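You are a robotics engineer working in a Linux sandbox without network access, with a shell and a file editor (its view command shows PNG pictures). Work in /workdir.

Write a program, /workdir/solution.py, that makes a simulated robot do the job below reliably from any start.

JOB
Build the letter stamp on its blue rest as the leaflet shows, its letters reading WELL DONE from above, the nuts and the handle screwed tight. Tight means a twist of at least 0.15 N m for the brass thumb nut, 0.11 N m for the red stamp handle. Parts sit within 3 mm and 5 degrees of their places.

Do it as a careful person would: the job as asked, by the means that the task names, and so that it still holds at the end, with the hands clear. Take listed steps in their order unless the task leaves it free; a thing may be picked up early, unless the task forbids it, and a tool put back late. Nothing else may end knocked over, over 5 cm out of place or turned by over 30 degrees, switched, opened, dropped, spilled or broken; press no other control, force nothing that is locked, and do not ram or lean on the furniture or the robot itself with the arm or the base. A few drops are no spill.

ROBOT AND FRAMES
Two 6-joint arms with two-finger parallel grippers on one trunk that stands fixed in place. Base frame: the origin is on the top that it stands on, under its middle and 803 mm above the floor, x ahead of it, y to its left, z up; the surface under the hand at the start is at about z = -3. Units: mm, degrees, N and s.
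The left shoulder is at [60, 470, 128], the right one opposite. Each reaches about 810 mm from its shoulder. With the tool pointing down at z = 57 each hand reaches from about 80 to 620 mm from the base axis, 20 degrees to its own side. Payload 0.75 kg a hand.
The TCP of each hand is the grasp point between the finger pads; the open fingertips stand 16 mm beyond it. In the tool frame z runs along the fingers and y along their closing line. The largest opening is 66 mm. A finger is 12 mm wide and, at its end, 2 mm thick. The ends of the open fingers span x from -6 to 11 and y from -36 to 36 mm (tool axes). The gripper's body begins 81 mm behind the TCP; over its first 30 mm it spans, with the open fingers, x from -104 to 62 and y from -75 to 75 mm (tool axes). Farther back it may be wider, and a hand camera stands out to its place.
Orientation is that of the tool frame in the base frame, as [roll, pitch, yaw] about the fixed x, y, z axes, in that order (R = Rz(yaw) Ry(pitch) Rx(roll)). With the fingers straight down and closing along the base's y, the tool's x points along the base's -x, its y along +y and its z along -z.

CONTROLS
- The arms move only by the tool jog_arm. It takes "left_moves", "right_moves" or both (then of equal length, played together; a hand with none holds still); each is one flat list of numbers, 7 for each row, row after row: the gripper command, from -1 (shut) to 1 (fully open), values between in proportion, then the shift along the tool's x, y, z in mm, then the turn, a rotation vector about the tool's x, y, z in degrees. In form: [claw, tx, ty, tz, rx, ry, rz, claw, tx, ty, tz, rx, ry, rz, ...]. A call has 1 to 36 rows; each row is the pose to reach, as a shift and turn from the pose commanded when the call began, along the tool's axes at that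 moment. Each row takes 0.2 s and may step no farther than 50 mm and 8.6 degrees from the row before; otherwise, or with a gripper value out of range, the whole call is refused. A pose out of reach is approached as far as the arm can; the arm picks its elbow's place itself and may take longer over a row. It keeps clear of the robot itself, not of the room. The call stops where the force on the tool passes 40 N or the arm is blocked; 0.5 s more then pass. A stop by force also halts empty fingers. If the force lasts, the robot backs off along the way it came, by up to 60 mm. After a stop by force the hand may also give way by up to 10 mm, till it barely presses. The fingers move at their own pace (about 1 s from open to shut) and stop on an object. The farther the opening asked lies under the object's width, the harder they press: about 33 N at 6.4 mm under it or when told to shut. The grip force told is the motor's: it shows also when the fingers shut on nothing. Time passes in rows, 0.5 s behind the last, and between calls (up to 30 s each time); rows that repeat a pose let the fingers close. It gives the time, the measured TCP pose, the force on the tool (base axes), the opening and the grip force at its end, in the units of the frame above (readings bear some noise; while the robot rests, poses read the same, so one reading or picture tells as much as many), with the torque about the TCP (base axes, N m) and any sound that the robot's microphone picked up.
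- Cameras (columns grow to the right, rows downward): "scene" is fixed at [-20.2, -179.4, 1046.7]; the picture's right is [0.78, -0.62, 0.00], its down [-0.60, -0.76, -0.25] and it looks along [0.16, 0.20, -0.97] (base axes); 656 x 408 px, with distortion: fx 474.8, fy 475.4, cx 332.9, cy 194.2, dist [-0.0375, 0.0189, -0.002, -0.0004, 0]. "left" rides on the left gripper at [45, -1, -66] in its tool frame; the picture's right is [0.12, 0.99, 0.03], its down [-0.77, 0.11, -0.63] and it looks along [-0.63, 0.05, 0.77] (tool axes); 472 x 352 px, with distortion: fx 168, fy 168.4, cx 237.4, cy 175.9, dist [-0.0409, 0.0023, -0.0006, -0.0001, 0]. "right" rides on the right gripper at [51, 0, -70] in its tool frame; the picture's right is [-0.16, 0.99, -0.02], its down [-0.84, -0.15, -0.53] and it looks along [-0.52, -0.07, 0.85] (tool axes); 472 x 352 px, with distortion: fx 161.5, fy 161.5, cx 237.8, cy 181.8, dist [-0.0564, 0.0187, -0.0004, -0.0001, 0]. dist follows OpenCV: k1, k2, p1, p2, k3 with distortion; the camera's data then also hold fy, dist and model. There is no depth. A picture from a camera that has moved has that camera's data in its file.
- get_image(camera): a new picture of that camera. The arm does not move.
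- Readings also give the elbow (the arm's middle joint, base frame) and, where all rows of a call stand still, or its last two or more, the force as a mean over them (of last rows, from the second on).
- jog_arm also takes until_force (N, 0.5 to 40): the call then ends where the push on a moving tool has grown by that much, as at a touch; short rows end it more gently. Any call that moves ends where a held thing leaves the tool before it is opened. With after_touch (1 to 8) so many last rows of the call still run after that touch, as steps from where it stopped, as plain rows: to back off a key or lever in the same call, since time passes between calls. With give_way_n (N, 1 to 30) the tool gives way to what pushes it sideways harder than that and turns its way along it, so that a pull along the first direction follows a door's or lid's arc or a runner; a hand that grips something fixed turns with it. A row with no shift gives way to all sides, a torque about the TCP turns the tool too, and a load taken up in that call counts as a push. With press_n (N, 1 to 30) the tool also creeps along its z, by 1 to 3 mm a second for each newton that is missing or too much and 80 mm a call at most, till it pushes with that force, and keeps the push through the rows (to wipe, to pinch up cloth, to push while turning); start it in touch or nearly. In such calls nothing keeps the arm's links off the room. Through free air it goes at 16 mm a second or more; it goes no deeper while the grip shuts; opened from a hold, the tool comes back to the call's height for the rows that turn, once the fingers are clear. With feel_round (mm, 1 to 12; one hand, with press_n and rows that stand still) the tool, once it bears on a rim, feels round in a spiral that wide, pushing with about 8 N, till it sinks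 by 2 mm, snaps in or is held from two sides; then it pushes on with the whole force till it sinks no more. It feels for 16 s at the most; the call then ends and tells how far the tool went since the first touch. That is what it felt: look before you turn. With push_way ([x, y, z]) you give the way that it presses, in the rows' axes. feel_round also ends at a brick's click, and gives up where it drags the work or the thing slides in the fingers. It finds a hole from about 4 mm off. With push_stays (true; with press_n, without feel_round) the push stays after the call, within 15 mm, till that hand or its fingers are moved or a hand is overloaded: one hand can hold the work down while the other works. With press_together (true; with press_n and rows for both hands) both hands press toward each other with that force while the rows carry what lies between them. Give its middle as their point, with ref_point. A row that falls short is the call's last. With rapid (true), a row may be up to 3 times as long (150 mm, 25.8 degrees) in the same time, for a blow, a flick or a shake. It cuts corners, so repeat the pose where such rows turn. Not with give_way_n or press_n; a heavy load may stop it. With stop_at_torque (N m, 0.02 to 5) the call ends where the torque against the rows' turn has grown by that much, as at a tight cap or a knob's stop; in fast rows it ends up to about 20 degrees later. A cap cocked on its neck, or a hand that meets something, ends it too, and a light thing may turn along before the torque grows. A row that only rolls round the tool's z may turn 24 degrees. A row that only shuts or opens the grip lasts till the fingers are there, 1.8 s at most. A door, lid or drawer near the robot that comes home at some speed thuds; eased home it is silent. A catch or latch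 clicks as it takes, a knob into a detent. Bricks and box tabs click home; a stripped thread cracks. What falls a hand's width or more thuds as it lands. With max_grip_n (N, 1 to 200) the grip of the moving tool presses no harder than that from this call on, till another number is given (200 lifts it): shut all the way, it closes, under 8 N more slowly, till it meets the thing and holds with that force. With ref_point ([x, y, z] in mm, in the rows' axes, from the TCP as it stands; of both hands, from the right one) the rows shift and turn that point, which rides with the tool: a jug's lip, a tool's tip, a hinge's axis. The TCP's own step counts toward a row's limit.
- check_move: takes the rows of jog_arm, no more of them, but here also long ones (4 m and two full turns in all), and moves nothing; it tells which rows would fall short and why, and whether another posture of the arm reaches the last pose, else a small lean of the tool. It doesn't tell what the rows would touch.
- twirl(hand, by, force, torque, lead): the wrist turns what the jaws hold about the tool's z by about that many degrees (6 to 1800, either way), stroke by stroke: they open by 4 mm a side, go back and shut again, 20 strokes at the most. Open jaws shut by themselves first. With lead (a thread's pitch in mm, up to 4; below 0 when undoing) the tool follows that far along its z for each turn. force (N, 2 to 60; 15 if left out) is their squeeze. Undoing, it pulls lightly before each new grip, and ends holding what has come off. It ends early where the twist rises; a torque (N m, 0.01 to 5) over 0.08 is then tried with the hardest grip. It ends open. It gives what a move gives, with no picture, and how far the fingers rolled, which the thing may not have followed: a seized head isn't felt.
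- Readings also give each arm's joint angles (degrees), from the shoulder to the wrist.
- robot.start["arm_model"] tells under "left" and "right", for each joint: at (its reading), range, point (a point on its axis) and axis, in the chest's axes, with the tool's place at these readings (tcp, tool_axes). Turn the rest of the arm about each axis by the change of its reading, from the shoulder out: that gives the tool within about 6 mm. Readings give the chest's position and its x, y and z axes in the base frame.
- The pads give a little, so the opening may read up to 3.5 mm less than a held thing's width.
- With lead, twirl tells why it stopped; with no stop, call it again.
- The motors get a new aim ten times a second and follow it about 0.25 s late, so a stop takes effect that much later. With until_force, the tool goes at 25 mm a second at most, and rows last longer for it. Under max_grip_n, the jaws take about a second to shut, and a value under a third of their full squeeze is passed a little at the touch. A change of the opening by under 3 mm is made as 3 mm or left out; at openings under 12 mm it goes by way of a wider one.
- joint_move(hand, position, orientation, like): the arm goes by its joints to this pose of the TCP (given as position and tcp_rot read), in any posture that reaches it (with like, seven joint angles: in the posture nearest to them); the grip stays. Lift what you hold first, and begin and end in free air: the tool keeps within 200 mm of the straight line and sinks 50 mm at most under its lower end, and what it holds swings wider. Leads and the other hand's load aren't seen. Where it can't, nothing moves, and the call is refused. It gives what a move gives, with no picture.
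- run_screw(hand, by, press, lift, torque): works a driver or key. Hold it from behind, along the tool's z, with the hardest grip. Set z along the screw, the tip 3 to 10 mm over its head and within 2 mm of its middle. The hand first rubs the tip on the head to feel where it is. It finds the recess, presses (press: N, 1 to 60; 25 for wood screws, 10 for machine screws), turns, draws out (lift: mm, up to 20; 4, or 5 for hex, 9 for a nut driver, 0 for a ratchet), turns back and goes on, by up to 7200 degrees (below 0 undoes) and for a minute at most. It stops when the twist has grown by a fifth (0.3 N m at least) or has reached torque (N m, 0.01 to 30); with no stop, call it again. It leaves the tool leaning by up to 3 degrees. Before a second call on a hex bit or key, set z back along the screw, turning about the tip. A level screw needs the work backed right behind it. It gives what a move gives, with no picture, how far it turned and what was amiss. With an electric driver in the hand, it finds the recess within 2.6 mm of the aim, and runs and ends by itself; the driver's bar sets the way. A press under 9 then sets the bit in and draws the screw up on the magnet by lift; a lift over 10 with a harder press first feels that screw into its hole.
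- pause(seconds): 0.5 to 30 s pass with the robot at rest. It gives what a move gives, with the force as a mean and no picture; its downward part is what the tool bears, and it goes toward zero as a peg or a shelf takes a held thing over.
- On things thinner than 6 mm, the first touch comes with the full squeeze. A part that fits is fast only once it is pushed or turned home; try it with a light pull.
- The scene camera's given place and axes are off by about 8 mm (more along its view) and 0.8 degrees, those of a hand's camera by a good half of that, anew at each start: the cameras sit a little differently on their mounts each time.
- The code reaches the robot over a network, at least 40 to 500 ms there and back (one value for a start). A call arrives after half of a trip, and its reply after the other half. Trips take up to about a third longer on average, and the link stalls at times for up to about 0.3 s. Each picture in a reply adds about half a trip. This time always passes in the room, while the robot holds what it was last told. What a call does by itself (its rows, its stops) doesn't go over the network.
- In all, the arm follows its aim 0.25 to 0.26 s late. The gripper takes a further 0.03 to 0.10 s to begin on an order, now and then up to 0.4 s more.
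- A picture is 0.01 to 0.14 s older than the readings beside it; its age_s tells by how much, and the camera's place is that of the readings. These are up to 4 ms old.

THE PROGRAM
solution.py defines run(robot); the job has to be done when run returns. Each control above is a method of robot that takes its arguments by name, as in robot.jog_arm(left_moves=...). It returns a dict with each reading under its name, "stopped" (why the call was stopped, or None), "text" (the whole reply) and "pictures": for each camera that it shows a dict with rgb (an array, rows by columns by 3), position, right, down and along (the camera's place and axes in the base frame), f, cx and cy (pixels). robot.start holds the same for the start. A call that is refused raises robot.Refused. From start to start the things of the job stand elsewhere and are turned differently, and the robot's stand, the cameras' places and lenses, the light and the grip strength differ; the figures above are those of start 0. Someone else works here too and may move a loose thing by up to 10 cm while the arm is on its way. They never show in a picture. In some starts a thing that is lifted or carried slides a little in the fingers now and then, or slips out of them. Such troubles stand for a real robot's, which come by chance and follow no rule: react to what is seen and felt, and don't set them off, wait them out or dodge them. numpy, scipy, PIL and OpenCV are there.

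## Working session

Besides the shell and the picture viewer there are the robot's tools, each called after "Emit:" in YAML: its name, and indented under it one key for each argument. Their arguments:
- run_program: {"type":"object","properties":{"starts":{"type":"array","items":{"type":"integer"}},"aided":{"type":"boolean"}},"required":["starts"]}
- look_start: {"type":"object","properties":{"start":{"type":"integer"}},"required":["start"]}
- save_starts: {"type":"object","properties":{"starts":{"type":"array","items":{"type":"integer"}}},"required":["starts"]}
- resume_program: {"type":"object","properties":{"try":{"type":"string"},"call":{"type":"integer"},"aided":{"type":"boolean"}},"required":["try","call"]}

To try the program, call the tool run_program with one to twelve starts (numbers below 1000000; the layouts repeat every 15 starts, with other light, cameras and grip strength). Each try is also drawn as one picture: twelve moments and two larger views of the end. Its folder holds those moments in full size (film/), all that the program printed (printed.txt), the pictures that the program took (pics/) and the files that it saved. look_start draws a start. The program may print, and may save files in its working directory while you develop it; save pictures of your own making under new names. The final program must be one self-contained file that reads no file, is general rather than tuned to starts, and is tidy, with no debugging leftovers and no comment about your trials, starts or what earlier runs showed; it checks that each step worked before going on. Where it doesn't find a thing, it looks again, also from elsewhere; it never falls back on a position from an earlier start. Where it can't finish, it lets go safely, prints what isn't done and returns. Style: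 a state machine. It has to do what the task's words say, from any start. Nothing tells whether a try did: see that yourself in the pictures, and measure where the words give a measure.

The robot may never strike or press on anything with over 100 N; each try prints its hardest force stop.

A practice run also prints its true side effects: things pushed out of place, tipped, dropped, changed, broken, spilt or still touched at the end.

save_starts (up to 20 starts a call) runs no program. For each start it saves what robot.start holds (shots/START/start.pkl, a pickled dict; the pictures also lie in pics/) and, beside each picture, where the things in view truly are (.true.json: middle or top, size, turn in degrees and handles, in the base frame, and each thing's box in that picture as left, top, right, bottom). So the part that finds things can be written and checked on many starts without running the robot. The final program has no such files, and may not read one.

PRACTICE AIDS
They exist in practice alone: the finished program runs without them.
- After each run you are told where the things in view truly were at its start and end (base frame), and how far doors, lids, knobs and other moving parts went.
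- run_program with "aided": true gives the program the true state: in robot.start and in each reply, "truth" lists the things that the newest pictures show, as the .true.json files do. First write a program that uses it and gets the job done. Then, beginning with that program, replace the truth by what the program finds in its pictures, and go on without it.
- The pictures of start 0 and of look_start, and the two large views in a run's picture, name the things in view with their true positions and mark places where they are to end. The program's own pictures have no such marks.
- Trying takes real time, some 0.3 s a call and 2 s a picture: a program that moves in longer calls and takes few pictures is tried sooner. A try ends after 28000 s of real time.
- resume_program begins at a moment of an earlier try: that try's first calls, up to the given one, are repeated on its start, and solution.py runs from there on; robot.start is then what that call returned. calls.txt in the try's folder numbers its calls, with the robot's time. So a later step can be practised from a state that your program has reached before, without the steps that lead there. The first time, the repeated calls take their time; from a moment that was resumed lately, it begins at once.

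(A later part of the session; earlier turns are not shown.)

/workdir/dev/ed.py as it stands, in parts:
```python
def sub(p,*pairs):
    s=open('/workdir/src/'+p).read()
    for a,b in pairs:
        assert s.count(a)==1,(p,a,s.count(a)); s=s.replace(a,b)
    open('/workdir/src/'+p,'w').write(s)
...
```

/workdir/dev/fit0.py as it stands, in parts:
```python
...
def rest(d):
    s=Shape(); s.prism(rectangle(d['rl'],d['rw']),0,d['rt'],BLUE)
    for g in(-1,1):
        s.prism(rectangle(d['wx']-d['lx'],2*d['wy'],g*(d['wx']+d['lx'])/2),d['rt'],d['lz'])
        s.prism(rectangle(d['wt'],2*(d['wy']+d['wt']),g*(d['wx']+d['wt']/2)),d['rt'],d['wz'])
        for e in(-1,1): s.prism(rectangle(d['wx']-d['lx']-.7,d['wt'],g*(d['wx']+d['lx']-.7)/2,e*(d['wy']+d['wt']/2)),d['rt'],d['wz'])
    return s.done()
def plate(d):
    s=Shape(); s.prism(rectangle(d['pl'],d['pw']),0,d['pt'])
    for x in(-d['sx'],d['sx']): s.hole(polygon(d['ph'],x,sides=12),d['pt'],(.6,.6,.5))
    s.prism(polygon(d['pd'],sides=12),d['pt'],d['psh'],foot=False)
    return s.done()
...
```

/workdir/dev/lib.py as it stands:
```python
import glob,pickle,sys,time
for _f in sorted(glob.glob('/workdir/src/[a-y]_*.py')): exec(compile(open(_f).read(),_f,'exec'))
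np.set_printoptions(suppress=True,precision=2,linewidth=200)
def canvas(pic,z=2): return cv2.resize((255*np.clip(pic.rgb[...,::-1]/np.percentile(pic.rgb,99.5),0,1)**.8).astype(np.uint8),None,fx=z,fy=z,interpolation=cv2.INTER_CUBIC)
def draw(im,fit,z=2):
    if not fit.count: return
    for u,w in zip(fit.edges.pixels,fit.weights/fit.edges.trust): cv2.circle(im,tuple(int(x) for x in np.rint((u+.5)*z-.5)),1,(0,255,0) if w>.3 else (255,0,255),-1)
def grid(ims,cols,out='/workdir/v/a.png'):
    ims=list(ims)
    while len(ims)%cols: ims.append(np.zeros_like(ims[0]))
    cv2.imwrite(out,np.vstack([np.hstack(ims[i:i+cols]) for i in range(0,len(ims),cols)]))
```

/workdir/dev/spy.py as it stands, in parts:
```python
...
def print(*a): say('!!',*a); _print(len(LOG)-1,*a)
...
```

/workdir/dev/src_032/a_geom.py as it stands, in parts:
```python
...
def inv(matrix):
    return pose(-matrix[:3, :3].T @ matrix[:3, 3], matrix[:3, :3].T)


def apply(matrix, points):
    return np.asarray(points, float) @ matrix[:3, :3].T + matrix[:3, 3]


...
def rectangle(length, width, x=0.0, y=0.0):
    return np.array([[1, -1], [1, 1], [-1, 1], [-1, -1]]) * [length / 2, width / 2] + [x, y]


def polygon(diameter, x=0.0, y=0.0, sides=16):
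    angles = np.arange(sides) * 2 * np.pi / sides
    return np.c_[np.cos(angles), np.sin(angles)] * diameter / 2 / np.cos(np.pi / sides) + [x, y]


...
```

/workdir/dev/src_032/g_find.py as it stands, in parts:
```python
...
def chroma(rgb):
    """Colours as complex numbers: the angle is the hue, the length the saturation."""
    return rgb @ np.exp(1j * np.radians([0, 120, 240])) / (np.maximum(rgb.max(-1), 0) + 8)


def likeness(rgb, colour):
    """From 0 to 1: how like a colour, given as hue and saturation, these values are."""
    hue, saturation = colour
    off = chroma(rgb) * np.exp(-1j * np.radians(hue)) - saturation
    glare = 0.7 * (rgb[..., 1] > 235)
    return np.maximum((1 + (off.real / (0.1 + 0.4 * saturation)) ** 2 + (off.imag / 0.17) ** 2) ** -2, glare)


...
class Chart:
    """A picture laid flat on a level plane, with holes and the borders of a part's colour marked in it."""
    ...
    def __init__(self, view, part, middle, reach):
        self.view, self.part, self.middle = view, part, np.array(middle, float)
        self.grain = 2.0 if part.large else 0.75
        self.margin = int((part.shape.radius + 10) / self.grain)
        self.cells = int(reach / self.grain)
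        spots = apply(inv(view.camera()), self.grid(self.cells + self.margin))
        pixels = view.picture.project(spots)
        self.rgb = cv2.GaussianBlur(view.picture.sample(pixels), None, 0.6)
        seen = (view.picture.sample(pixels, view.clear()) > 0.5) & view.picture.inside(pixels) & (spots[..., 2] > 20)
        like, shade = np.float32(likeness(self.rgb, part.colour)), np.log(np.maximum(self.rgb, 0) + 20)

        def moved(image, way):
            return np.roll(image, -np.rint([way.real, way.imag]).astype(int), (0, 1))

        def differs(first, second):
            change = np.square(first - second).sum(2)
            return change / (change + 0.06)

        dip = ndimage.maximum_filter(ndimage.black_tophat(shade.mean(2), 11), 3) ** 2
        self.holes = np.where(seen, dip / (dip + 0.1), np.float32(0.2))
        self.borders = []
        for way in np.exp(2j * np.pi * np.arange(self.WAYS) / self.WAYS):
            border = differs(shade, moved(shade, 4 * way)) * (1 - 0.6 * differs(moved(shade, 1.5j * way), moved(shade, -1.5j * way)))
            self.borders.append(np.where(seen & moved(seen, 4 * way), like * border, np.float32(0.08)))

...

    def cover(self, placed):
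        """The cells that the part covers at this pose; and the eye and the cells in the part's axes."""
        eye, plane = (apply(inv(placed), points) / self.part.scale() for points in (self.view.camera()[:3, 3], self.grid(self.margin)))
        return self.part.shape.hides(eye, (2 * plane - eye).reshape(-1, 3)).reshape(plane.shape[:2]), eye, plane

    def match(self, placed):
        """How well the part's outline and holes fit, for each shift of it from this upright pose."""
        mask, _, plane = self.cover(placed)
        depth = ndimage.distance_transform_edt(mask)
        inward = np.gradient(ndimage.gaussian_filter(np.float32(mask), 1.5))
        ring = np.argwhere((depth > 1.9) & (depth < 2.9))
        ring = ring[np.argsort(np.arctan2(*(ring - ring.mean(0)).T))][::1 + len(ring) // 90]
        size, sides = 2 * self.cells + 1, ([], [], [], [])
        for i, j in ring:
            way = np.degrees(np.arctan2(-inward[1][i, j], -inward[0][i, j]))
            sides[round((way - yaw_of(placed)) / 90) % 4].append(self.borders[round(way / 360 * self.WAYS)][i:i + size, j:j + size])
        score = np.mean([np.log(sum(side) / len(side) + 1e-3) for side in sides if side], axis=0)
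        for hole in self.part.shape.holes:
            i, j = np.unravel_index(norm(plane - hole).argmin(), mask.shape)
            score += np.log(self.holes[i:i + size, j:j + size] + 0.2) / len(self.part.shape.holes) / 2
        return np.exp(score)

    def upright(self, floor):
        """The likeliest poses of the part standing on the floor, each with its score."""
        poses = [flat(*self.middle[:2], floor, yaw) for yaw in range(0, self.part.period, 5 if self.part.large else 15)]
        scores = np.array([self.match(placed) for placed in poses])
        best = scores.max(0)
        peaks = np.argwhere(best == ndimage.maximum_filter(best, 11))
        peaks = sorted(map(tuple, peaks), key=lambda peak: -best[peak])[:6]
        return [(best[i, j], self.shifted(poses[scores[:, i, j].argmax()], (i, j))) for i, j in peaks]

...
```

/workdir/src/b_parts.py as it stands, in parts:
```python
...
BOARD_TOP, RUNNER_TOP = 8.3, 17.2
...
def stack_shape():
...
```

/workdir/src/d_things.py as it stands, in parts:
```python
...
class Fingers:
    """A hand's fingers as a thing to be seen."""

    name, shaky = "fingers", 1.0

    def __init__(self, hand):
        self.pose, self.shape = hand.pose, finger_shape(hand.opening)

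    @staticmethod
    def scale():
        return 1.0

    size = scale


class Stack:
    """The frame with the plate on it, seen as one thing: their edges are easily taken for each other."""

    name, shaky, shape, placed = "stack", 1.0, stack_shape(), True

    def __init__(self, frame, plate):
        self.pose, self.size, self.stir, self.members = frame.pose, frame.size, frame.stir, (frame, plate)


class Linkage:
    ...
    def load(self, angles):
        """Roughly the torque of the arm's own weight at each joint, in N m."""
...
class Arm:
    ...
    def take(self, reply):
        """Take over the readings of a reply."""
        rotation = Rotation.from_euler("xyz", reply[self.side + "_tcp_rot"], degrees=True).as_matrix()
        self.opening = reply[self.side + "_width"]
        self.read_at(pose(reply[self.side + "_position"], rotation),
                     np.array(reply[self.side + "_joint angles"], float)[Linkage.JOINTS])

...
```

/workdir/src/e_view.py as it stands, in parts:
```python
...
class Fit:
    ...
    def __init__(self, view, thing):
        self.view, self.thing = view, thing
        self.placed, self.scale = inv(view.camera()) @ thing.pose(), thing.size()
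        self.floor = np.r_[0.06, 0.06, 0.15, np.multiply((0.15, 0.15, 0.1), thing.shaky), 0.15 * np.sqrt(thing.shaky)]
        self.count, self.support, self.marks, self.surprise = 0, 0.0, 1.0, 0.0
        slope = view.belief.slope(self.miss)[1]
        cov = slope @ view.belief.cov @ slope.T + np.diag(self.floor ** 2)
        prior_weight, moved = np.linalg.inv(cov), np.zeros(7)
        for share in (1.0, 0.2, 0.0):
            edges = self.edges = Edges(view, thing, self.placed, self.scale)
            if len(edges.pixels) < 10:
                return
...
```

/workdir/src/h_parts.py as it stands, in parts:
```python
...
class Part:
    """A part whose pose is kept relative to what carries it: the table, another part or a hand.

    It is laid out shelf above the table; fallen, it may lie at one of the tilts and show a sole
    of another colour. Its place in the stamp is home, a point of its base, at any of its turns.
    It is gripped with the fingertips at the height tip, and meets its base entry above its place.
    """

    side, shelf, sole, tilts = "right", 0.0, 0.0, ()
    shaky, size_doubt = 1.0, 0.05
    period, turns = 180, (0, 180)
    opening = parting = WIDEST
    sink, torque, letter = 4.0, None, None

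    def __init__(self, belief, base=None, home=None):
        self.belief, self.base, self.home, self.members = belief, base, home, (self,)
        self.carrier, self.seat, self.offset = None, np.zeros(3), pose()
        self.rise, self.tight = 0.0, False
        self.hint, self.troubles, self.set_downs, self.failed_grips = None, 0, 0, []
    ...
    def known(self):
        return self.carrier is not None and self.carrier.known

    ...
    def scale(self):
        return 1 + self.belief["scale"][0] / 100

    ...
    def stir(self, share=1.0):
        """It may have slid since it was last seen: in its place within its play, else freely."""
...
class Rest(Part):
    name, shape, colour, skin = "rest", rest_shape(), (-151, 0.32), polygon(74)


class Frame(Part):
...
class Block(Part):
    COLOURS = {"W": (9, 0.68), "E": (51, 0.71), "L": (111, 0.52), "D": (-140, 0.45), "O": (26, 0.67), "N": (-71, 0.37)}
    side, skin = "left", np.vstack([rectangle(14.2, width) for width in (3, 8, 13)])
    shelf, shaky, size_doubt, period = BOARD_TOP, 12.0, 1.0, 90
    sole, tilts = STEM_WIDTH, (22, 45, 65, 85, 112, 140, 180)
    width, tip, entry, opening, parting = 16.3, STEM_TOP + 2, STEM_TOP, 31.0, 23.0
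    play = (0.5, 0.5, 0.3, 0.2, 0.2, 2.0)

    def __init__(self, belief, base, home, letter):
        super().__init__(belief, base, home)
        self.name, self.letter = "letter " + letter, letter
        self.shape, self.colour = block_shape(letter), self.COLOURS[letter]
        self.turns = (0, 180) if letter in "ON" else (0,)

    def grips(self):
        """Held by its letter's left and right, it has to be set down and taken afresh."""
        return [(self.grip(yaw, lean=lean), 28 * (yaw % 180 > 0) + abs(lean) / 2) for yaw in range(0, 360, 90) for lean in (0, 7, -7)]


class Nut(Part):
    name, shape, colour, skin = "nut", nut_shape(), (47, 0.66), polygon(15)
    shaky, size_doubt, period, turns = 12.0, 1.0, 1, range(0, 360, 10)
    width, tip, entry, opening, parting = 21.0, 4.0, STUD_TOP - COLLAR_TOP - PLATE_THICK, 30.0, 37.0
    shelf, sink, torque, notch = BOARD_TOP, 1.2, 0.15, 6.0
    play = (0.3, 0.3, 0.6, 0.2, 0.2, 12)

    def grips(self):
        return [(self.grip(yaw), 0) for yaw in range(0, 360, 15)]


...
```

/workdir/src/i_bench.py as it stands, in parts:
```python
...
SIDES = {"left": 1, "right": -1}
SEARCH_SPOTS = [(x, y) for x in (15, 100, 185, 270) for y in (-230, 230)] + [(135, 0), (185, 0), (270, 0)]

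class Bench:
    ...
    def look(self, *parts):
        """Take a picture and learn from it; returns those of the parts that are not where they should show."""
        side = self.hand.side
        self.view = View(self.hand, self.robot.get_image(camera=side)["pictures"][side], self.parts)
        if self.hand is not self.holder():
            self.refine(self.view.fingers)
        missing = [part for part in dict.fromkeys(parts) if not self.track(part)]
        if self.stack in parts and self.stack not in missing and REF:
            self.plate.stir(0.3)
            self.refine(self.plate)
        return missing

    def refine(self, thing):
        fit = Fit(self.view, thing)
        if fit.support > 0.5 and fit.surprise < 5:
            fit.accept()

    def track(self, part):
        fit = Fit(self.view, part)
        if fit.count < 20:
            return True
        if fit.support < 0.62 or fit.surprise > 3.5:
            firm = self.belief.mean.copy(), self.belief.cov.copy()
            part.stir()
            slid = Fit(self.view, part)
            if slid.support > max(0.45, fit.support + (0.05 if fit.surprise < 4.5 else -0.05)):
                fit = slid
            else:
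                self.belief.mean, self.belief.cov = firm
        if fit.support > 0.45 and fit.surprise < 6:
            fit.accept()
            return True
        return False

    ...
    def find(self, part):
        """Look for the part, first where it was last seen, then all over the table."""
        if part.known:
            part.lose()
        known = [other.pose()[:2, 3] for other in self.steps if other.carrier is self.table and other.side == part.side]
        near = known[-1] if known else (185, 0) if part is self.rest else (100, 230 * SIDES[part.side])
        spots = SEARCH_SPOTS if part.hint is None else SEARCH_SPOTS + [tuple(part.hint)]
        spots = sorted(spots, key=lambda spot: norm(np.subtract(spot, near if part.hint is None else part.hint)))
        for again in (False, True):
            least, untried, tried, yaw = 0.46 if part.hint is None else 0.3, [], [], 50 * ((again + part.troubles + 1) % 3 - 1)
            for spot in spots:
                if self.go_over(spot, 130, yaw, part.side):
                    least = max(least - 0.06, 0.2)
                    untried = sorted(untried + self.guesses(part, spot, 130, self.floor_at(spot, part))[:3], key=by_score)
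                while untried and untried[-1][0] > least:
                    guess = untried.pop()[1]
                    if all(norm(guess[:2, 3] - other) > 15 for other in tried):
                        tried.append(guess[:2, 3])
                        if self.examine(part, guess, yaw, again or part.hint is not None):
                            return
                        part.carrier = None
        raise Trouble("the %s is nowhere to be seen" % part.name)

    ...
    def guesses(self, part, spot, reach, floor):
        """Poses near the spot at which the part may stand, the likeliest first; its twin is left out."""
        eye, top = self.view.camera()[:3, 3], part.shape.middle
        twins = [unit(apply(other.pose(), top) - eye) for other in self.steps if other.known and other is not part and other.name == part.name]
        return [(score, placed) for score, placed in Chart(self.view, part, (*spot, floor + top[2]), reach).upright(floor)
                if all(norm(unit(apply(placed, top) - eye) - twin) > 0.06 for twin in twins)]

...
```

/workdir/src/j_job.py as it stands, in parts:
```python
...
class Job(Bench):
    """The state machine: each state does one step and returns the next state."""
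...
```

View /workdir/v/a.png

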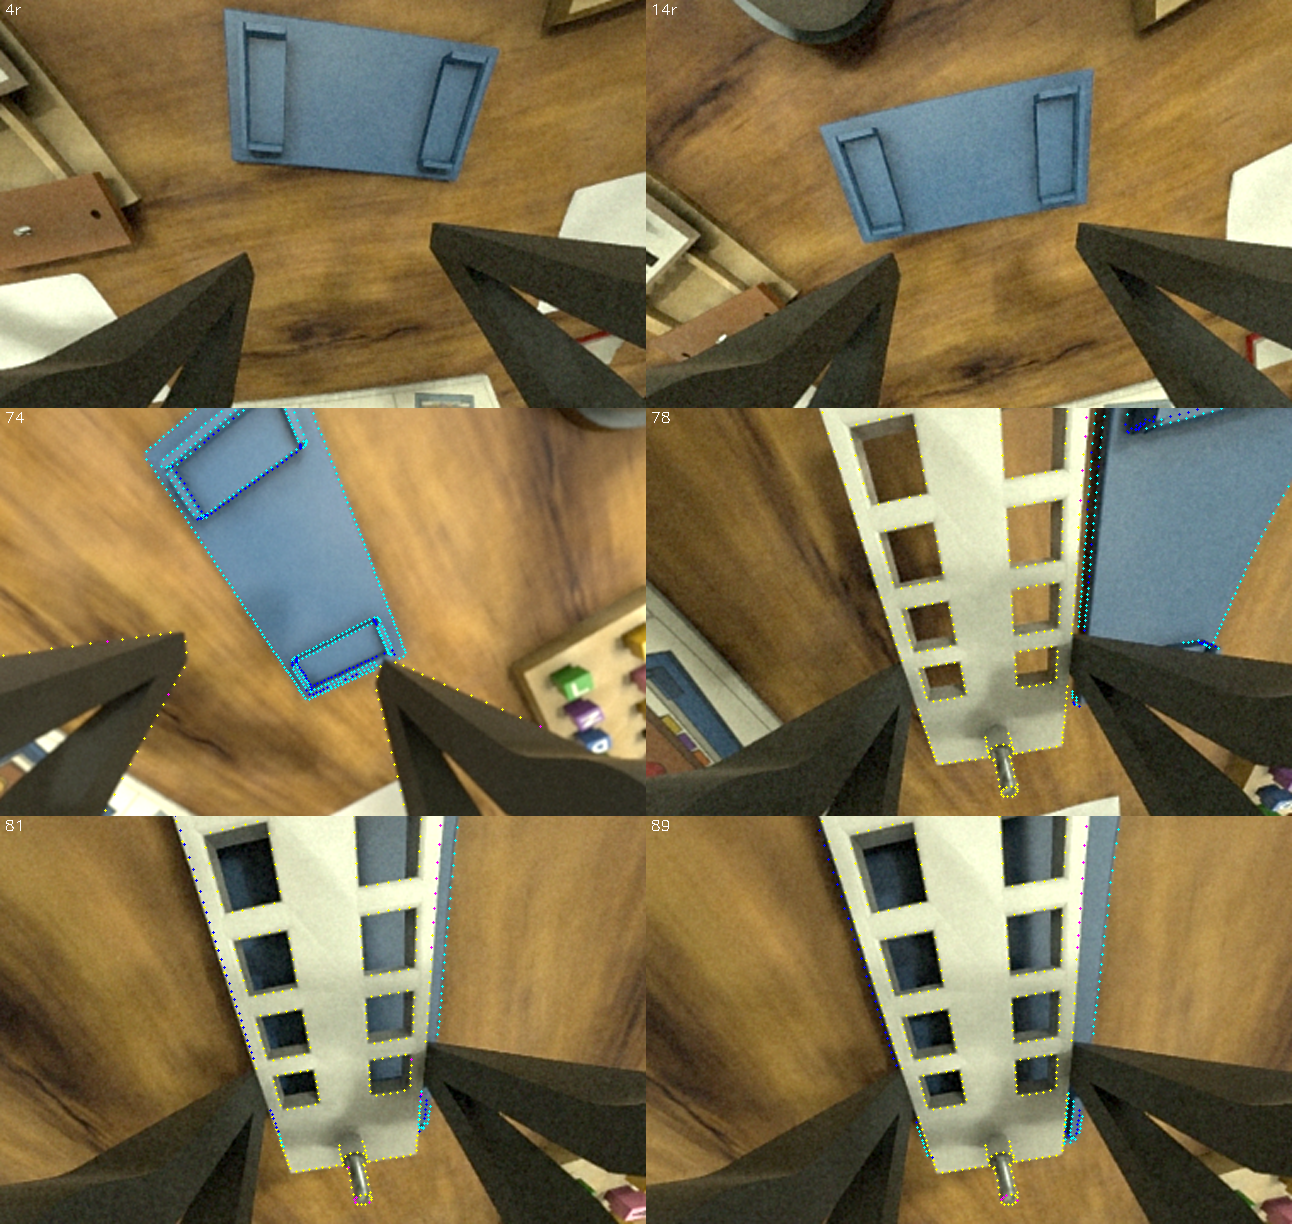

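```bash
cd /workdir && cat > /tmp/e.py <<'EOF'
exec(open('/workdir/dev/ed.py').read())
sub('g_find.py',("        self.grain = 2.0 if part.large else 0.75\n","        self.grain = part.grain\n"))
sub('h_parts.py',("    shaky, size_doubt = 1.0, 0.05\n","    shaky, slack, size_doubt, grain = 1.0, 0.0, 0.05, 2.0\n"),
("""(-151, 0.32), polygon(74)\n""","""(-151, 0.32), polygon(74)\n    grain = 3.5\n"""),
("shelf, shaky, size_doubt, period = BOARD_TOP, 12.0, 1.0, 90","shelf, shaky, size_doubt, grain, period = BOARD_TOP, 12.0, 1.0, 0.75, 90"),
("shaky, size_doubt, period, turns = 12.0, 1.0, 1, range(0, 360, 10)","shaky, size_doubt, grain, period, turns = 12.0, 1.0, 0.75, 1, range(0, 360, 10)"))
sub('d_things.py',('name, shaky = "fingers", 1.0','name, shaky, slack = "fingers", 1.0, 0.0'),('name, shaky, shape, placed = "stack", 1.0, stack_shape(), True','name, shaky, slack, shape, placed = "stack", 3.0, 0.4, stack_shape(), True'))
sub('e_view.py',("np.r_[0.06, 0.06, 0.15, np.multiply(","np.r_[np.add((0.06, 0.06, 0.15), thing.slack), np.multiply("))
sub('i_bench.py',("""        if self.stack in parts and self.stack not in missing and REF:
            self.plate.stir(0.3)
            self.refine(self.plate)""","""        if self.stack in parts and self.stack not in missing and REF:
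            self.plate.stir(0.3)
            if REF>1: self.refine(self.frame)
            self.refine(self.plate)"""),
("        if fit.support > 0.45 and fit.surprise < 6:","        if fit.support > min(0.33 + fit.surprise / 30, 0.45) and fit.surprise < 6:"))
EOF
python /tmp/e.py; cat > /tmp/b.py <<'EOF'
exec(open('/workdir/dev/lib.py').read())
import os
for d in sorted(glob.glob('/workdir/runs/02[0345]*')+glob.glob('/workdir/runs/032*')+glob.glob('/workdir/runs/01[5-9]*')):
    if not os.path.exists(d+'/log.pkl'): continue
    L=pickle.load(open(d+'/log.pkl','rb'))
    if len(L)<5 or L[4][0]!='get_image' or 'truth' not in L[4][2]: continue
    class R:
        start=L[0][2]
        def get_image(s,camera): p=L[4][2]['pictures'][camera]; return {'pictures':{camera:dict(p,rgb=cv2.imdecode(p['rgb'],1) if p['rgb'].ndim<3 else p['rgb'])}}
    j=Job(R()); j.hand.take(L[3][2]); j.look(); t=[t['centre'] for t in L[4][2]['truth'] if 'rest' in t['name']]; s=d[-12:]+str(t)
    for g in (2,3,4):
        Rest.grain=g; s+=' | '+' '.join('%.2f@%d,%d'%(a,*b[:2,3]) for a,b in j.guesses(j.rest,(185,0),130,-4)[:2])
    print(s)
EOF
OMP_NUM_THREADS=1 python /tmp/b.py; X="REF=1" bash dev/evall.sh;  X="REF=2" bash dev/evall.sh
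```

```text
s/015_start3[[169.0, -11.0, 9.0]] | 0.73@163,-8 0.21@119,-2 | 0.70@164,-6 0.27@119,-3 | 0.72@165,-4 0.29@117,-4
s/016_start3[[169.0, -11.0, 9.0]] | 0.73@163,-8 0.21@119,4 | 0.71@164,-6 0.27@119,-3 | 0.71@165,-4 0.29@117,-4
s/017_start3[[169.0, -11.0, 9.0]] | 0.74@163,-8 0.21@119,-2 | 0.73@164,-6 0.26@119,-3 | 0.72@165,-4 0.29@117,-4
s/018_start1[[217.0, -26.0, 7.0]] | 0.65@211,-38 0.23@165,-30 | 0.70@212,-39 0.26@164,-33 | 0.67@213,-36 0.24@165,-32
/018_start14[[102.0, -15.0, 6.0]] | 0.23@95,-10 0.18@93,32 | 0.24@98,-12 0.20@92,33 | 0.21@97,-12 0.18@85,32
/019_start14[[102.0, -15.0, 6.0]] | 0.23@95,-10 0.18@93,32 | 0.24@98,-12 0.20@92,33 | 0.21@97,-12 0.18@85,32
/024_start20[[157.0, -57.0, 8.0]] | 0.48@151,-50 0.22@105,-40 | 0.48@152,-54 0.27@107,-45 | 0.48@153,-56 0.26@105,-48
/024_start21[[185.0, -26.0, 5.0]] | 0.28@183,-20 0.26@137,-4 | 0.44@185,-21 0.25@137,-9 | 0.56@185,-20 0.26@201,28
/024_start22[[198.0, 14.0, 2.0]] | 0.26@155,24 0.22@207,22 | 0.25@206,21 0.23@158,24 | 0.29@205,16 0.22@153,12
/025_start23[[190.0, 16.0, 4.0]] | 0.28@137,0 0.24@227,36 | 0.30@179,15 0.26@137,0 | 0.44@181,16 0.26@153,60
/025_start24[[170.0, -49.0, 10.0]] | 0.65@159,-36 0.24@111,-32 | 0.61@161,-36 0.28@113,-33 | 0.48@161,-36 0.26@109,-32
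/025_start25[[144.0, -52.0, 2.0]] | 0.20@87,-46 0.18@133,-46 | 0.21@131,-48 0.21@89,-51 | 0.22@137,-48 0.20@85,-44
/025_start26[[161.0, -4.0, 5.0]] | 0.30@155,-4 0.24@111,-10 | 0.49@158,-3 0.27@107,-9 | 0.58@157,-4 0.23@109,-12
/032_start29[[102.0, -15.0, 6.0]] | 0.26@93,-10 0.18@89,22 | 0.28@95,-12 0.19@89,30 | 0.25@93,-8 0.18@89,32
/032_start34[[143.0, 28.0, 1.0]] | 0.26@105,44 0.19@153,30 | 0.24@104,39 0.24@152,30 | 0.28@153,28 0.22@97,28
/032_start38[[190.0, 16.0, 4.0]] | 0.25@135,0 0.21@227,36 | 0.27@185,18 0.23@191,-6 | 0.40@181,16 0.21@129,12
20 re 0.74/1.9/0 fr 0.82/1.8/0 st 0.69/1.7/0 pl 0.74/1.3/0 le 0.78/1.8/0 nu 0.82/1.9/0 | fr 0.7/0.9 le 0.7/1.3 nu 1.2/1.4 onrest 1.0/3.0 pl 1.0/1.7 s=1.038
21 re 0.74/1.9/0 fr 0.84/1.4/0 st 0.70/1.9/0 pl 0.72/2.0/0 le 0.81/1.7/0 nu 0.76/1.7/0 ha 0.68/1.9/0 | fr 0.2/0.5 ha 0.9/1.2 le 0.6/1.3 nu 1.2/1.9 onrest 0.8/2.1 pl 0.7/0.9 s=0.973
29 re 0.74/2.0/1 fr 0.82/1.8/0 st 0.68/1.3/0 pl 0.80/1.4/0 le 0.79/1.6/0 nu 0.80/1.4/0 | fr 1.2/1.4 le 0.5/1.2 nu 0.7/1.1 onrest 0.8/3.1 pl 0.4/1.0 s=0.982
22 re 0.74/1.8/0 fr 0.78/1.8/0 st 0.69/2.7/0 pl 0.73/2.3/0 le 0.74/1.8/0 nu 0.79/1.5/0 ha 0.63/2.1/0 | fr 0.8/1.0 ha 0.7/1.2 le 0.6/1.1 nu 0.8/1.5 onrest 0.8/1.9 pl 0.8/1.2 s=0.963
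34 re 0.58/2.3/12 fr 0.82/1.4/1 st 0.58/2.1/0 pl 0.63/1.5/0 le 0.77/1.6/0 nu 0.77/1.5/0 | fr 2.6/5.9 le 0.7/1.3 nu 0.8/1.7 onrest 0.7/4.0 pl 1.2/1.6 s=0.988
38 re 0.66/1.6/0 fr 0.80/1.6/0 st 0.55/2.3/0 pl 0.59/1.4/0 le 0.78/1.7/0 nu 0.76/1.1/0 | fr 0.4/0.7 le 0.7/1.5 nu 1.5/2.4 onrest 0.6/1.4 pl 0.4/0.9 s=0.959
20 re 0.74/1.9/0 fr 0.76/1.9/0 st 0.69/1.8/0 pl 0.74/1.5/0 le 0.78/1.8/0 nu 0.82/1.9/0 | fr 0.7/1.0 le 0.7/1.2 nu 1.1/1.4 onrest 1.0/3.0 pl 0.9/1.7 s=1.038
21 re 0.74/1.9/0 fr 0.78/1.6/0 st 0.70/1.9/0 pl 0.72/2.6/0 le 0.81/1.7/0 nu 0.76/1.8/0 ha 0.67/1.9/0 | fr 0.2/0.5 ha 0.9/1.2 le 0.6/1.3 nu 1.4/2.3 onrest 0.8/2.1 pl 0.6/0.9 s=0.973
29 re 0.74/2.0/1 fr 0.79/1.8/0 st 0.68/1.4/0 pl 0.79/1.9/0 le 0.79/1.6/0 nu 0.81/1.4/0 | fr 1.2/1.4 le 0.5/1.1 nu 1.0/1.3 onrest 0.8/3.0 pl 0.6/1.0 s=0.982
22 re 0.74/1.8/0 fr 0.72/2.1/0 st 0.69/2.9/0 pl 0.73/2.3/0 le 0.74/1.8/0 nu 0.79/1.6/0 ha 0.64/2.1/0 | fr 0.8/1.0 ha 0.6/1.1 le 0.6/1.1 nu 1.0/1.9 onrest 0.7/1.8 pl 0.7/1.0 s=0.963
34 re 0.58/2.3/12 fr 0.76/1.6/1 st 0.58/2.2/0 pl 0.62/2.0/0 le 0.77/1.6/0 nu 0.77/1.5/0 | fr 2.6/5.9 le 0.7/1.3 nu 1.0/1.4 onrest 0.7/4.0 pl 1.1/1.6 s=0.988
38 re 0.66/1.6/0 fr 0.66/1.5/0 st 0.55/2.4/0 pl 0.59/1.6/0 le 0.78/1.7/0 nu 0.76/1.1/0 | fr 0.4/0.7 le 0.7/1.5 nu 1.4/2.6 onrest 0.6/1.9 pl 0.4/0.9 s=0.959
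```

```bash
cd /workdir && cat > /tmp/b.py <<'EOF'
exec(open('/workdir/dev/lib.py').read())
ims=[]
for d in ['018_start14','024_start22','025_start23','025_start25','032_start34','024_start20']:
    d='/workdir/runs/'+d
    L=pickle.load(open(d+'/log.pkl','rb'))
    class R:
        start=L[0][2]
        def get_image(s,camera): p=L[4][2]['pictures'][camera]; return {'pictures':{camera:dict(p,rgb=cv2.imdecode(p['rgb'],1) if p['rgb'].ndim<3 else p['rgb'])}}
    j=Job(R()); j.hand.take(L[3][2]); j.look(); t=[t['centre'] for t in L[4][2]['truth'] if 'rest' in t['name']][0]
    Rest.grain=2; c=Chart(j.view,j.rest,(t[0],t[1],3),20); n=len(c.rgb)//2
    m=np.median(c.rgb[n-12:n+12,n-15:n+15],axis=(0,1)); print(d[-7:],m,np.degrees(np.angle(chroma(m))).round(),abs(chroma(m)).round(2),likeness(m,j.rest.colour).round(2))
    a=np.clip(c.rgb*1.5,0,255)[...,::-1].astype(np.uint8).copy(); cv2.rectangle(a,(n-44,n-21),(n+44,n+21),(0,0,255),1)
    ims.append(cv2.resize(np.hstack([a,np.dstack([np.uint8(255*likeness(c.rgb,j.rest.colour))]*3)]),None,fx=2,fy=2))
cv2.imwrite('/workdir/v/a.png',np.vstack([np.hstack(ims[i:i+2]) for i in(0,2,4)]))
EOF
OMP_NUM_THREADS=1 python /tmp/b.py
```

```text
start14 [ 89.77 121.06 143.95] -155.0 0.31 0.96
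start22 [56.46 75.73 98.94] -147.0 0.34 0.94
start23 [43.74 62.28 80.59] -150.0 0.36 0.94
start25 [48.24 70.71 83.18] -159.0 0.34 0.85
start34 [49.6  66.23 75.54] -159.0 0.27 0.82
start20 [53.86 69.54 89.15] -146.0 0.32 0.95
```

View /workdir/v/a.png

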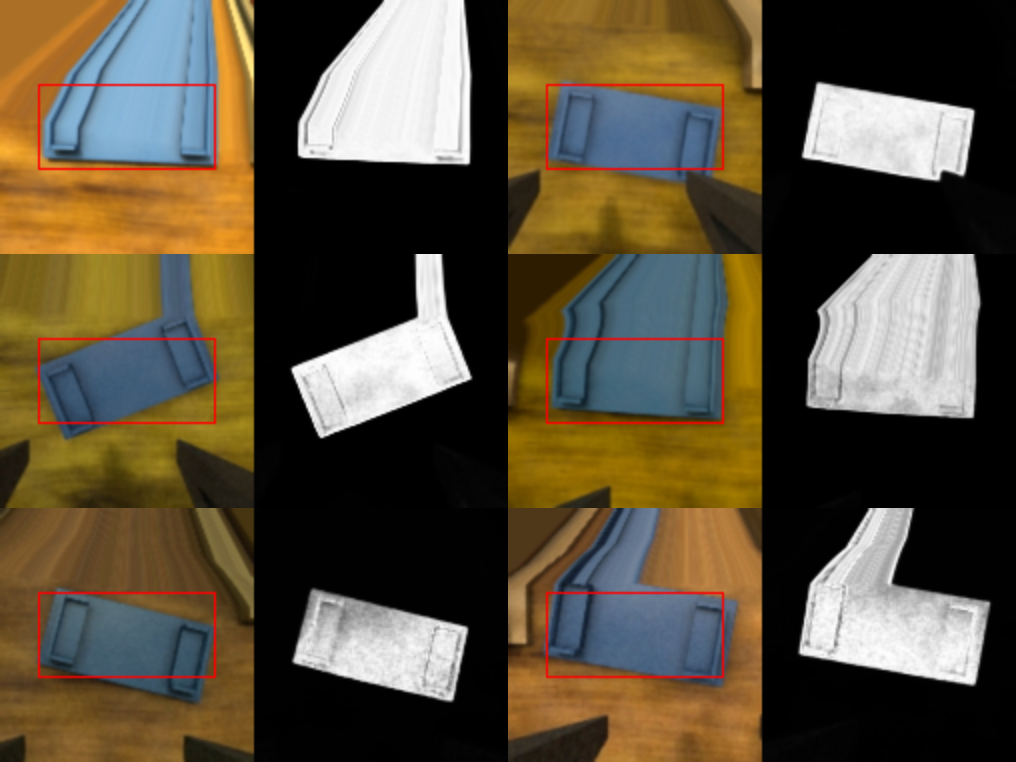

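```bash
cd /workdir && cat > /tmp/e.py <<'EOF'
exec(open('/workdir/dev/ed.py').read())
sub('g_find.py',("        self.grain = part.grain\n","        self.grain = 2.0 if part.large else 0.75\n"),
("    def cover(self, placed):","    def cover(self, placed, size=1.0):"),
("        eye, plane = (apply(inv(placed), points) / self.part.scale() for","        size *= self.part.scale()\n        eye, plane = (apply(inv(placed), points) / size for"),
("    def match(self, placed):","    def match(self, placed, size):"),
("        mask, _, plane = self.cover(placed)\n","        mask, _, plane = self.cover(placed, size)\n"),
("np.array([self.match(placed) for placed in poses])","np.max([[self.match(placed, size) for placed in poses] for size in self.part.sizes], axis=0)"))
sub('h_parts.py',("    shaky, slack, size_doubt, grain = 1.0, 0.0, 0.05, 2.0\n","    shaky, slack, size_doubt, sizes = 1.0, 0.0, 0.05, (1.0,)\n"),
("    grain = 3.5\n","    sizes = (0.88, 0.92, 0.96, 1.0, 1.04, 1.08)  # It is looked for before the scale is known.\n"),
("shelf, shaky, size_doubt, grain, period = BOARD_TOP, 12.0, 1.0, 0.75, 90","shelf, shaky, size_doubt, period = BOARD_TOP, 12.0, 1.0, 90"),
("shaky, size_doubt, grain, period, turns = 12.0, 1.0, 0.75, 1, range(0, 360, 10)","shaky, size_doubt, period, turns = 12.0, 1.0, 1, range(0, 360, 10)"))
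sub('i_bench.py',(" and REF:",":"),("            if REF>1: self.refine(self.frame)\n",""),("[(135, 0), (185, 0), (270, 0)]","[(125, 0), (165, 0), (215, 0), (280, 0)]"),("(185, 0) if part is","(165, 0) if part is"))
EOF
python /tmp/e.py; cat > /tmp/b.py <<'EOF'
exec(open('/workdir/dev/lib.py').read())
import os,time
for d in sorted(glob.glob('/workdir/runs/02[0345]*')+glob.glob('/workdir/runs/032*')+glob.glob('/workdir/runs/01[78]*')):
    if not os.path.exists(d+'/log.pkl'): continue
    L=pickle.load(open(d+'/log.pkl','rb'))
    if len(L)<5 or L[4][0]!='get_image' or 'truth' not in L[4][2]: continue
    class R:
        start=L[0][2]
        def get_image(s,camera): p=L[4][2]['pictures'][camera]; return {'pictures':{camera:dict(p,rgb=cv2.imdecode(p['rgb'],1) if p['rgb'].ndim<3 else p['rgb'])}}
    j=Job(R()); j.hand.take(L[3][2]); j.look(); t=[t['centre'] for t in L[4][2]['truth'] if 'rest' in t['name']]; s=d[-12:]+str(t); t0=time.time()
    s+=' | '+' '.join('%.2f@%d,%d'%(a,*b[:2,3]) for a,b in j.guesses(j.rest,(185,0),130,-4)[:2])
    print(s,'%.1f'%(time.time()-t0))
EOF
OMP_NUM_THREADS=1 python /tmp/b.py
```

```text
s/017_start3[[169.0, -11.0, 9.0]] | 0.74@163,-8 0.25@111,0 3.1
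s/018_start1[[217.0, -26.0, 7.0]] | 0.67@211,-30 0.27@217,-2 3.1
/018_start14[[102.0, -15.0, 6.0]] | 0.25@97,-20 0.20@97,24 3.1
/024_start20[[157.0, -57.0, 8.0]] | 0.54@151,-46 0.25@97,-44 3.1
/024_start21[[185.0, -26.0, 5.0]] | 0.67@183,-20 0.28@197,18 3.1
/024_start22[[198.0, 14.0, 2.0]] | 0.71@205,16 0.26@155,24 3.1
/025_start23[[190.0, 16.0, 4.0]] | 0.70@183,16 0.29@195,-16 3.1
/025_start24[[170.0, -49.0, 10.0]] | 0.69@159,-28 0.27@105,-38 3.1
/025_start25[[144.0, -52.0, 2.0]] | 0.31@137,-42 0.20@87,-46 3.1
/025_start26[[161.0, -4.0, 5.0]] | 0.72@157,-4 0.27@105,-8 3.1
/032_start29[[102.0, -15.0, 6.0]] | 0.28@93,-12 0.19@59,-16 3.1
/032_start34[[143.0, 28.0, 1.0]] | 0.56@153,30 0.26@105,44 3.2
/032_start38[[190.0, 16.0, 4.0]] | 0.74@183,16 0.28@195,-18 3.1
```

```bash
cd /workdir && python - <<'EOF'
import pickle,numpy as np
np.set_printoptions(suppress=True,linewidth=200)
L=pickle.load(open('/workdir/runs/032_start34/log.pkl','rb'))
for i in (495,496,498,499):
    print(i,{k:v for k,v in L[i][1].items() if 'moves' not in k}); print(np.reshape(L[i][1]['right_moves'],(-1,7))[:,[1,2,3,6]].round(0).astype(int).T); q=L[i][2]; print(q['right_position'],q['right_tcp_rot'],q['right_ft_force'],q['right_moment'],q['right_width'])
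print(L[493][2]['right_position'])
EOF
python dev/show.py 032_start34 4 -2 494r 497r 503r 508r
```

```text
495 {'rapid': False, 'stop_at_torque': 0.1}
[[  3   3   3   6   5   5   5   6   6   6   7   8   8   9   9   9   9  10  10  10  10  11]
 [ -1  -2  -2  -3  -3  -3  -4  -4  -4  -4  -4  -3  -3  -3  -3  -3  -3  -2  -2  -2  -1  -1]
 [ -3  -3  -2  -4  -3  -3  -3  -3  -3  -3  -3  -3  -3  -3  -3  -3  -3  -3  -3  -3  -3  -3]
 [  8  15  23  30  38  45  52  60  67  75  82  90  97 105 112 120 127 134 142 149 157 164]]
[200.9, -50.1, 61.6] [-176.9, 1.2, -117.0] [0.8, -3.4, 9.2] [-0.19, 0.1, 0.04] 21.0
496 {'rapid': False, 'stop_at_torque': 0.1}
[[  4   2   1   1   1   2   2   2   3   3   3   4   4   4   5   5   6   6   6   6   7   7]
 [ -1  -2  -2  -2  -2  -3  -3  -3  -3  -3  -3  -4  -4  -3  -2  -2  -1  -1  -1  -1  -1  -1]
 [  3  -8  -8  -8  -8  -8  -8  -8  -7  -7  -7  -7  -7  -7  -7  -7  -7  -7  -7  -7  -7  -7]
 [  7  15  22  30  37  45  52  59  67  74  82  89  97 104 111 119 126 134 141 148 156 156]]
[194.7, -53.7, 61.3] [176.7, -0.4, 87.4] [-0.1, 3.8, 2.7] [-0.08, 0.05, 0.03] 21.0
498 {'rapid': True}
[[   2    2    2    3    4    4    5    6    7    7    8]
 [   3    4    4    5    5    5    5    3    3    2    2]
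 [   4    4    4    4    4    4    4    4    4    4    4]
 [ -15  -29  -44  -58  -73  -87 -102 -116 -131 -145 -160]]
[195.6, -48.1, 60.7] [-177.2, 1.3, -114.5] [-0.6, -1.4, -1.0] [-0.1, 0.03, -0.23] 21.7
499 {'rapid': True}
[[   0    4    1    2    3    3    4    5    5    6    6    6]
 [   0    1    1    2    2    2    2    2    0   -1   -1   -1]
 [   0    3   -8   -8   -8   -8   -8   -8   -7   -7   -7   -7]
 [ -15  -29  -44  -58  -73  -87 -102 -116 -130 -145 -159 -159]]
[181.9, -43.7, 64.8] [-177.7, -2.5, -25.9] [-0.6, 2.2, -0.6] [-0.02, 0.06, 0.01] 0.0
[190.9, -53.8, 61.3]
```

View /workdir/v/a.png

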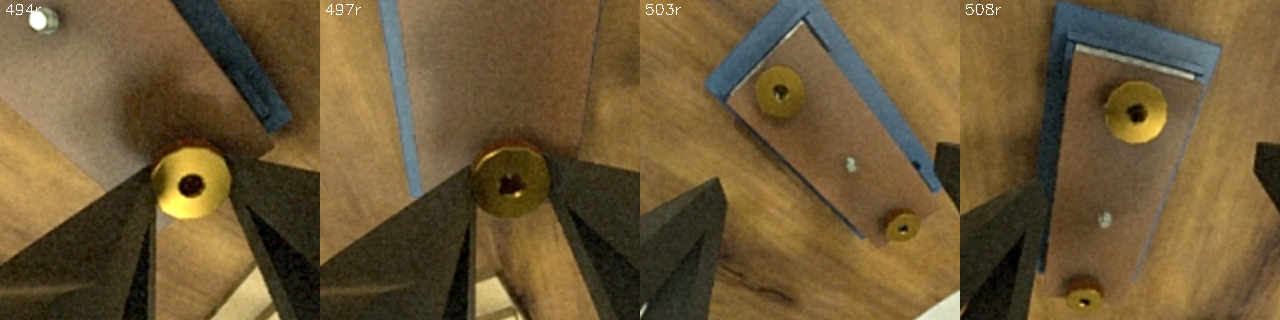

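```bash
cd /workdir && awk '/SET_DOWN nut/{f=1} f' runs/032_start38/say.txt | head -24 | cut -c1-200
```

```text
SET_DOWN nut t=1102 s=0.958
  go 608 r (289 -135 34) err (1.0 -0.1 -0.1) 0.1 F (1 1 2) j7 -39
  go 609 r (289 -135 10) err (0.6 -0.2 1.0) 0.1 F (0 -1 8) j7 -39
  claw 610 30 30.2 0.1
  go 611 r (291 -135 60) err (0.8 -0.2 0.1) 0.2 F (1 0 -2) j7 -38
SNAP 611
FIND nut
  go 612 r (300 -150 130) err (0.2 -1.6 -0.3) 0.4 F (-2 -3 -0) j7 100
 look 613 | guess 0.31@288,-136 0.18@348,-57 0.17@168,-166
  go 614 r (298 -148 95) err (0.0 0.4 -0.3) 0.3 F (0 0 1) j7 100
 look 615 | guess 0.34@288,-137 0.11@282,-125 0.11@297,-140 nu:57/0.45/1.8m0.4 nu:48/0.22/0.7m0.2 nu:49/0.28/1.6m0.1
  go 616 r (280 -242 131) err (0.4 -0.1 0.9) 0.3 F (1 2 0) j7 93
 look 617 | guess 0.56@288,-141 0.21@299,-147 0.17@189,-254
  go 618 r (309 -159 95) err (0.5 -0.4 -0.4) 0.3 F (-2 -3 -1) j7 99
 look 619 | guess 0.28@288,-135 0.13@301,-139 0.11@295,-127 nu:44/0.26/1.5m0.2 nu:46/0.42/3.0m0.2 nu:46/0.32/3.2m0.2
  go 620 r (280 -13 130) err (0.5 -1.4 0.1) 0.4 F (-2 -5 -1) j7 112
 look 621 | guess 0.21@285,-129 0.15@342,22 0.15@156,-129
  go 622 r (195 -242 131) err (0.2 -0.1 0.5) 0.3 F (2 2 -0) j7 106
 look 623 | guess 0.39@284,-141 0.15@278,-149 0.14@172,-170
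  go 624 r (195 -12 131) err (0.6 -0.5 1.1) 0.2 F (-1 -6 -1) j7 121
 look 625 | guess 0.23@260,-104 0.16@176,62 0.15@74,-105
  go 626 r (269 -114 94) err (-0.2 1.3 -1.0) 0.2 F (2 5 -1) j7 107
 look 627 | guess 0.14@279,-124 0.13@283,-129 0.09@270,-116 nu:59/0.21/2.7m0.3 nu:47/0.44/3.4 nu:54/0.18/0.6m0.1
  go 628 r (145 -13 129) err (-0.1 -1.2 -0.7) 0.2 F (-0 -5 -1) j7 126
```

```bash
cd /workdir && cat dev/h1.py | head -20; python dev/h1.py 032_start38 "thumb nut" 25 6 4 613 615 617 619
```

```text
import pickle,glob,cv2,numpy as np,sys
# h1.py run name half zoom cols idx...
d=glob.glob('/workdir/runs/%s*'%sys.argv[1])[0]; L=pickle.load(open(d+'/log.pkl','rb')); F=pickle.load(open(d+'/'+__import__('os').environ.get('F','')+'fits.pkl','rb'))
ims=[]; h,z,cols=map(int,sys.argv[3:6])
for t in sys.argv[6:]:
    i=int(t.rstrip('r')); n,k,r=L[i]; p=r['pictures'][k['camera']]; a=cv2.imdecode(p['rgb'],1)[...,::-1].astype(float)
    f=[f for f in F if f[0]==i and sys.argv[2] in f[1]][-1]; P=f[2].astype(float); c=np.int32(P.mean(0))
    a=np.pad(a,((h,h),(h,h),(0,0)))[c[1]:c[1]+2*h,c[0]:c[0]+2*h]
    im=cv2.resize((255*np.clip(a/np.percentile(a,99),0,1)**.7).astype(np.uint8),None,fx=z,fy=z,interpolation=cv2.INTER_CUBIC)
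    if t[-1]!='r':
        for u,w in zip(P-c+h,f[3]): cv2.circle(im,tuple(int(x) for x in np.rint((u+.5)*z-.5)),1,(0,255,0) if w>.3 else (255,0,255),-1)
    cv2.putText(im,t,(4,14),0,.5,(255,255,255),1); ims.append(im)
cv2.imwrite('/workdir/v/a.png',np.vstack([np.hstack(ims[i:i+cols]) for i in range(0,len(ims),cols)]))Traceback (most recent call last):
  File "/workdir/dev/h1.py", line 7, in <module>
    f=[f for f in F if f[0]==i and sys.argv[2] in f[1]][-1]; P=f[2].astype(float); c=np.int32(P.mean(0))
      ~~~~~~~~~~~~~~~~~~~~~~~~~~~~~~~~~~~~~~~~~~~~~~~~~^^^^
IndexError: list index out of range
```

View /workdir/v/a.png

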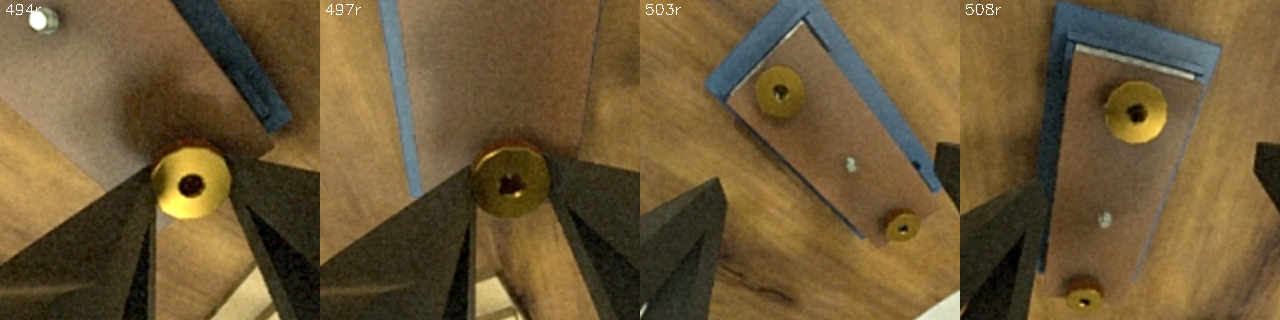

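```bash
cd /workdir && python dev/h1.py 032_start38 nut 25 6 4 615r 619r 627r 627
```

```text
(no output)
```

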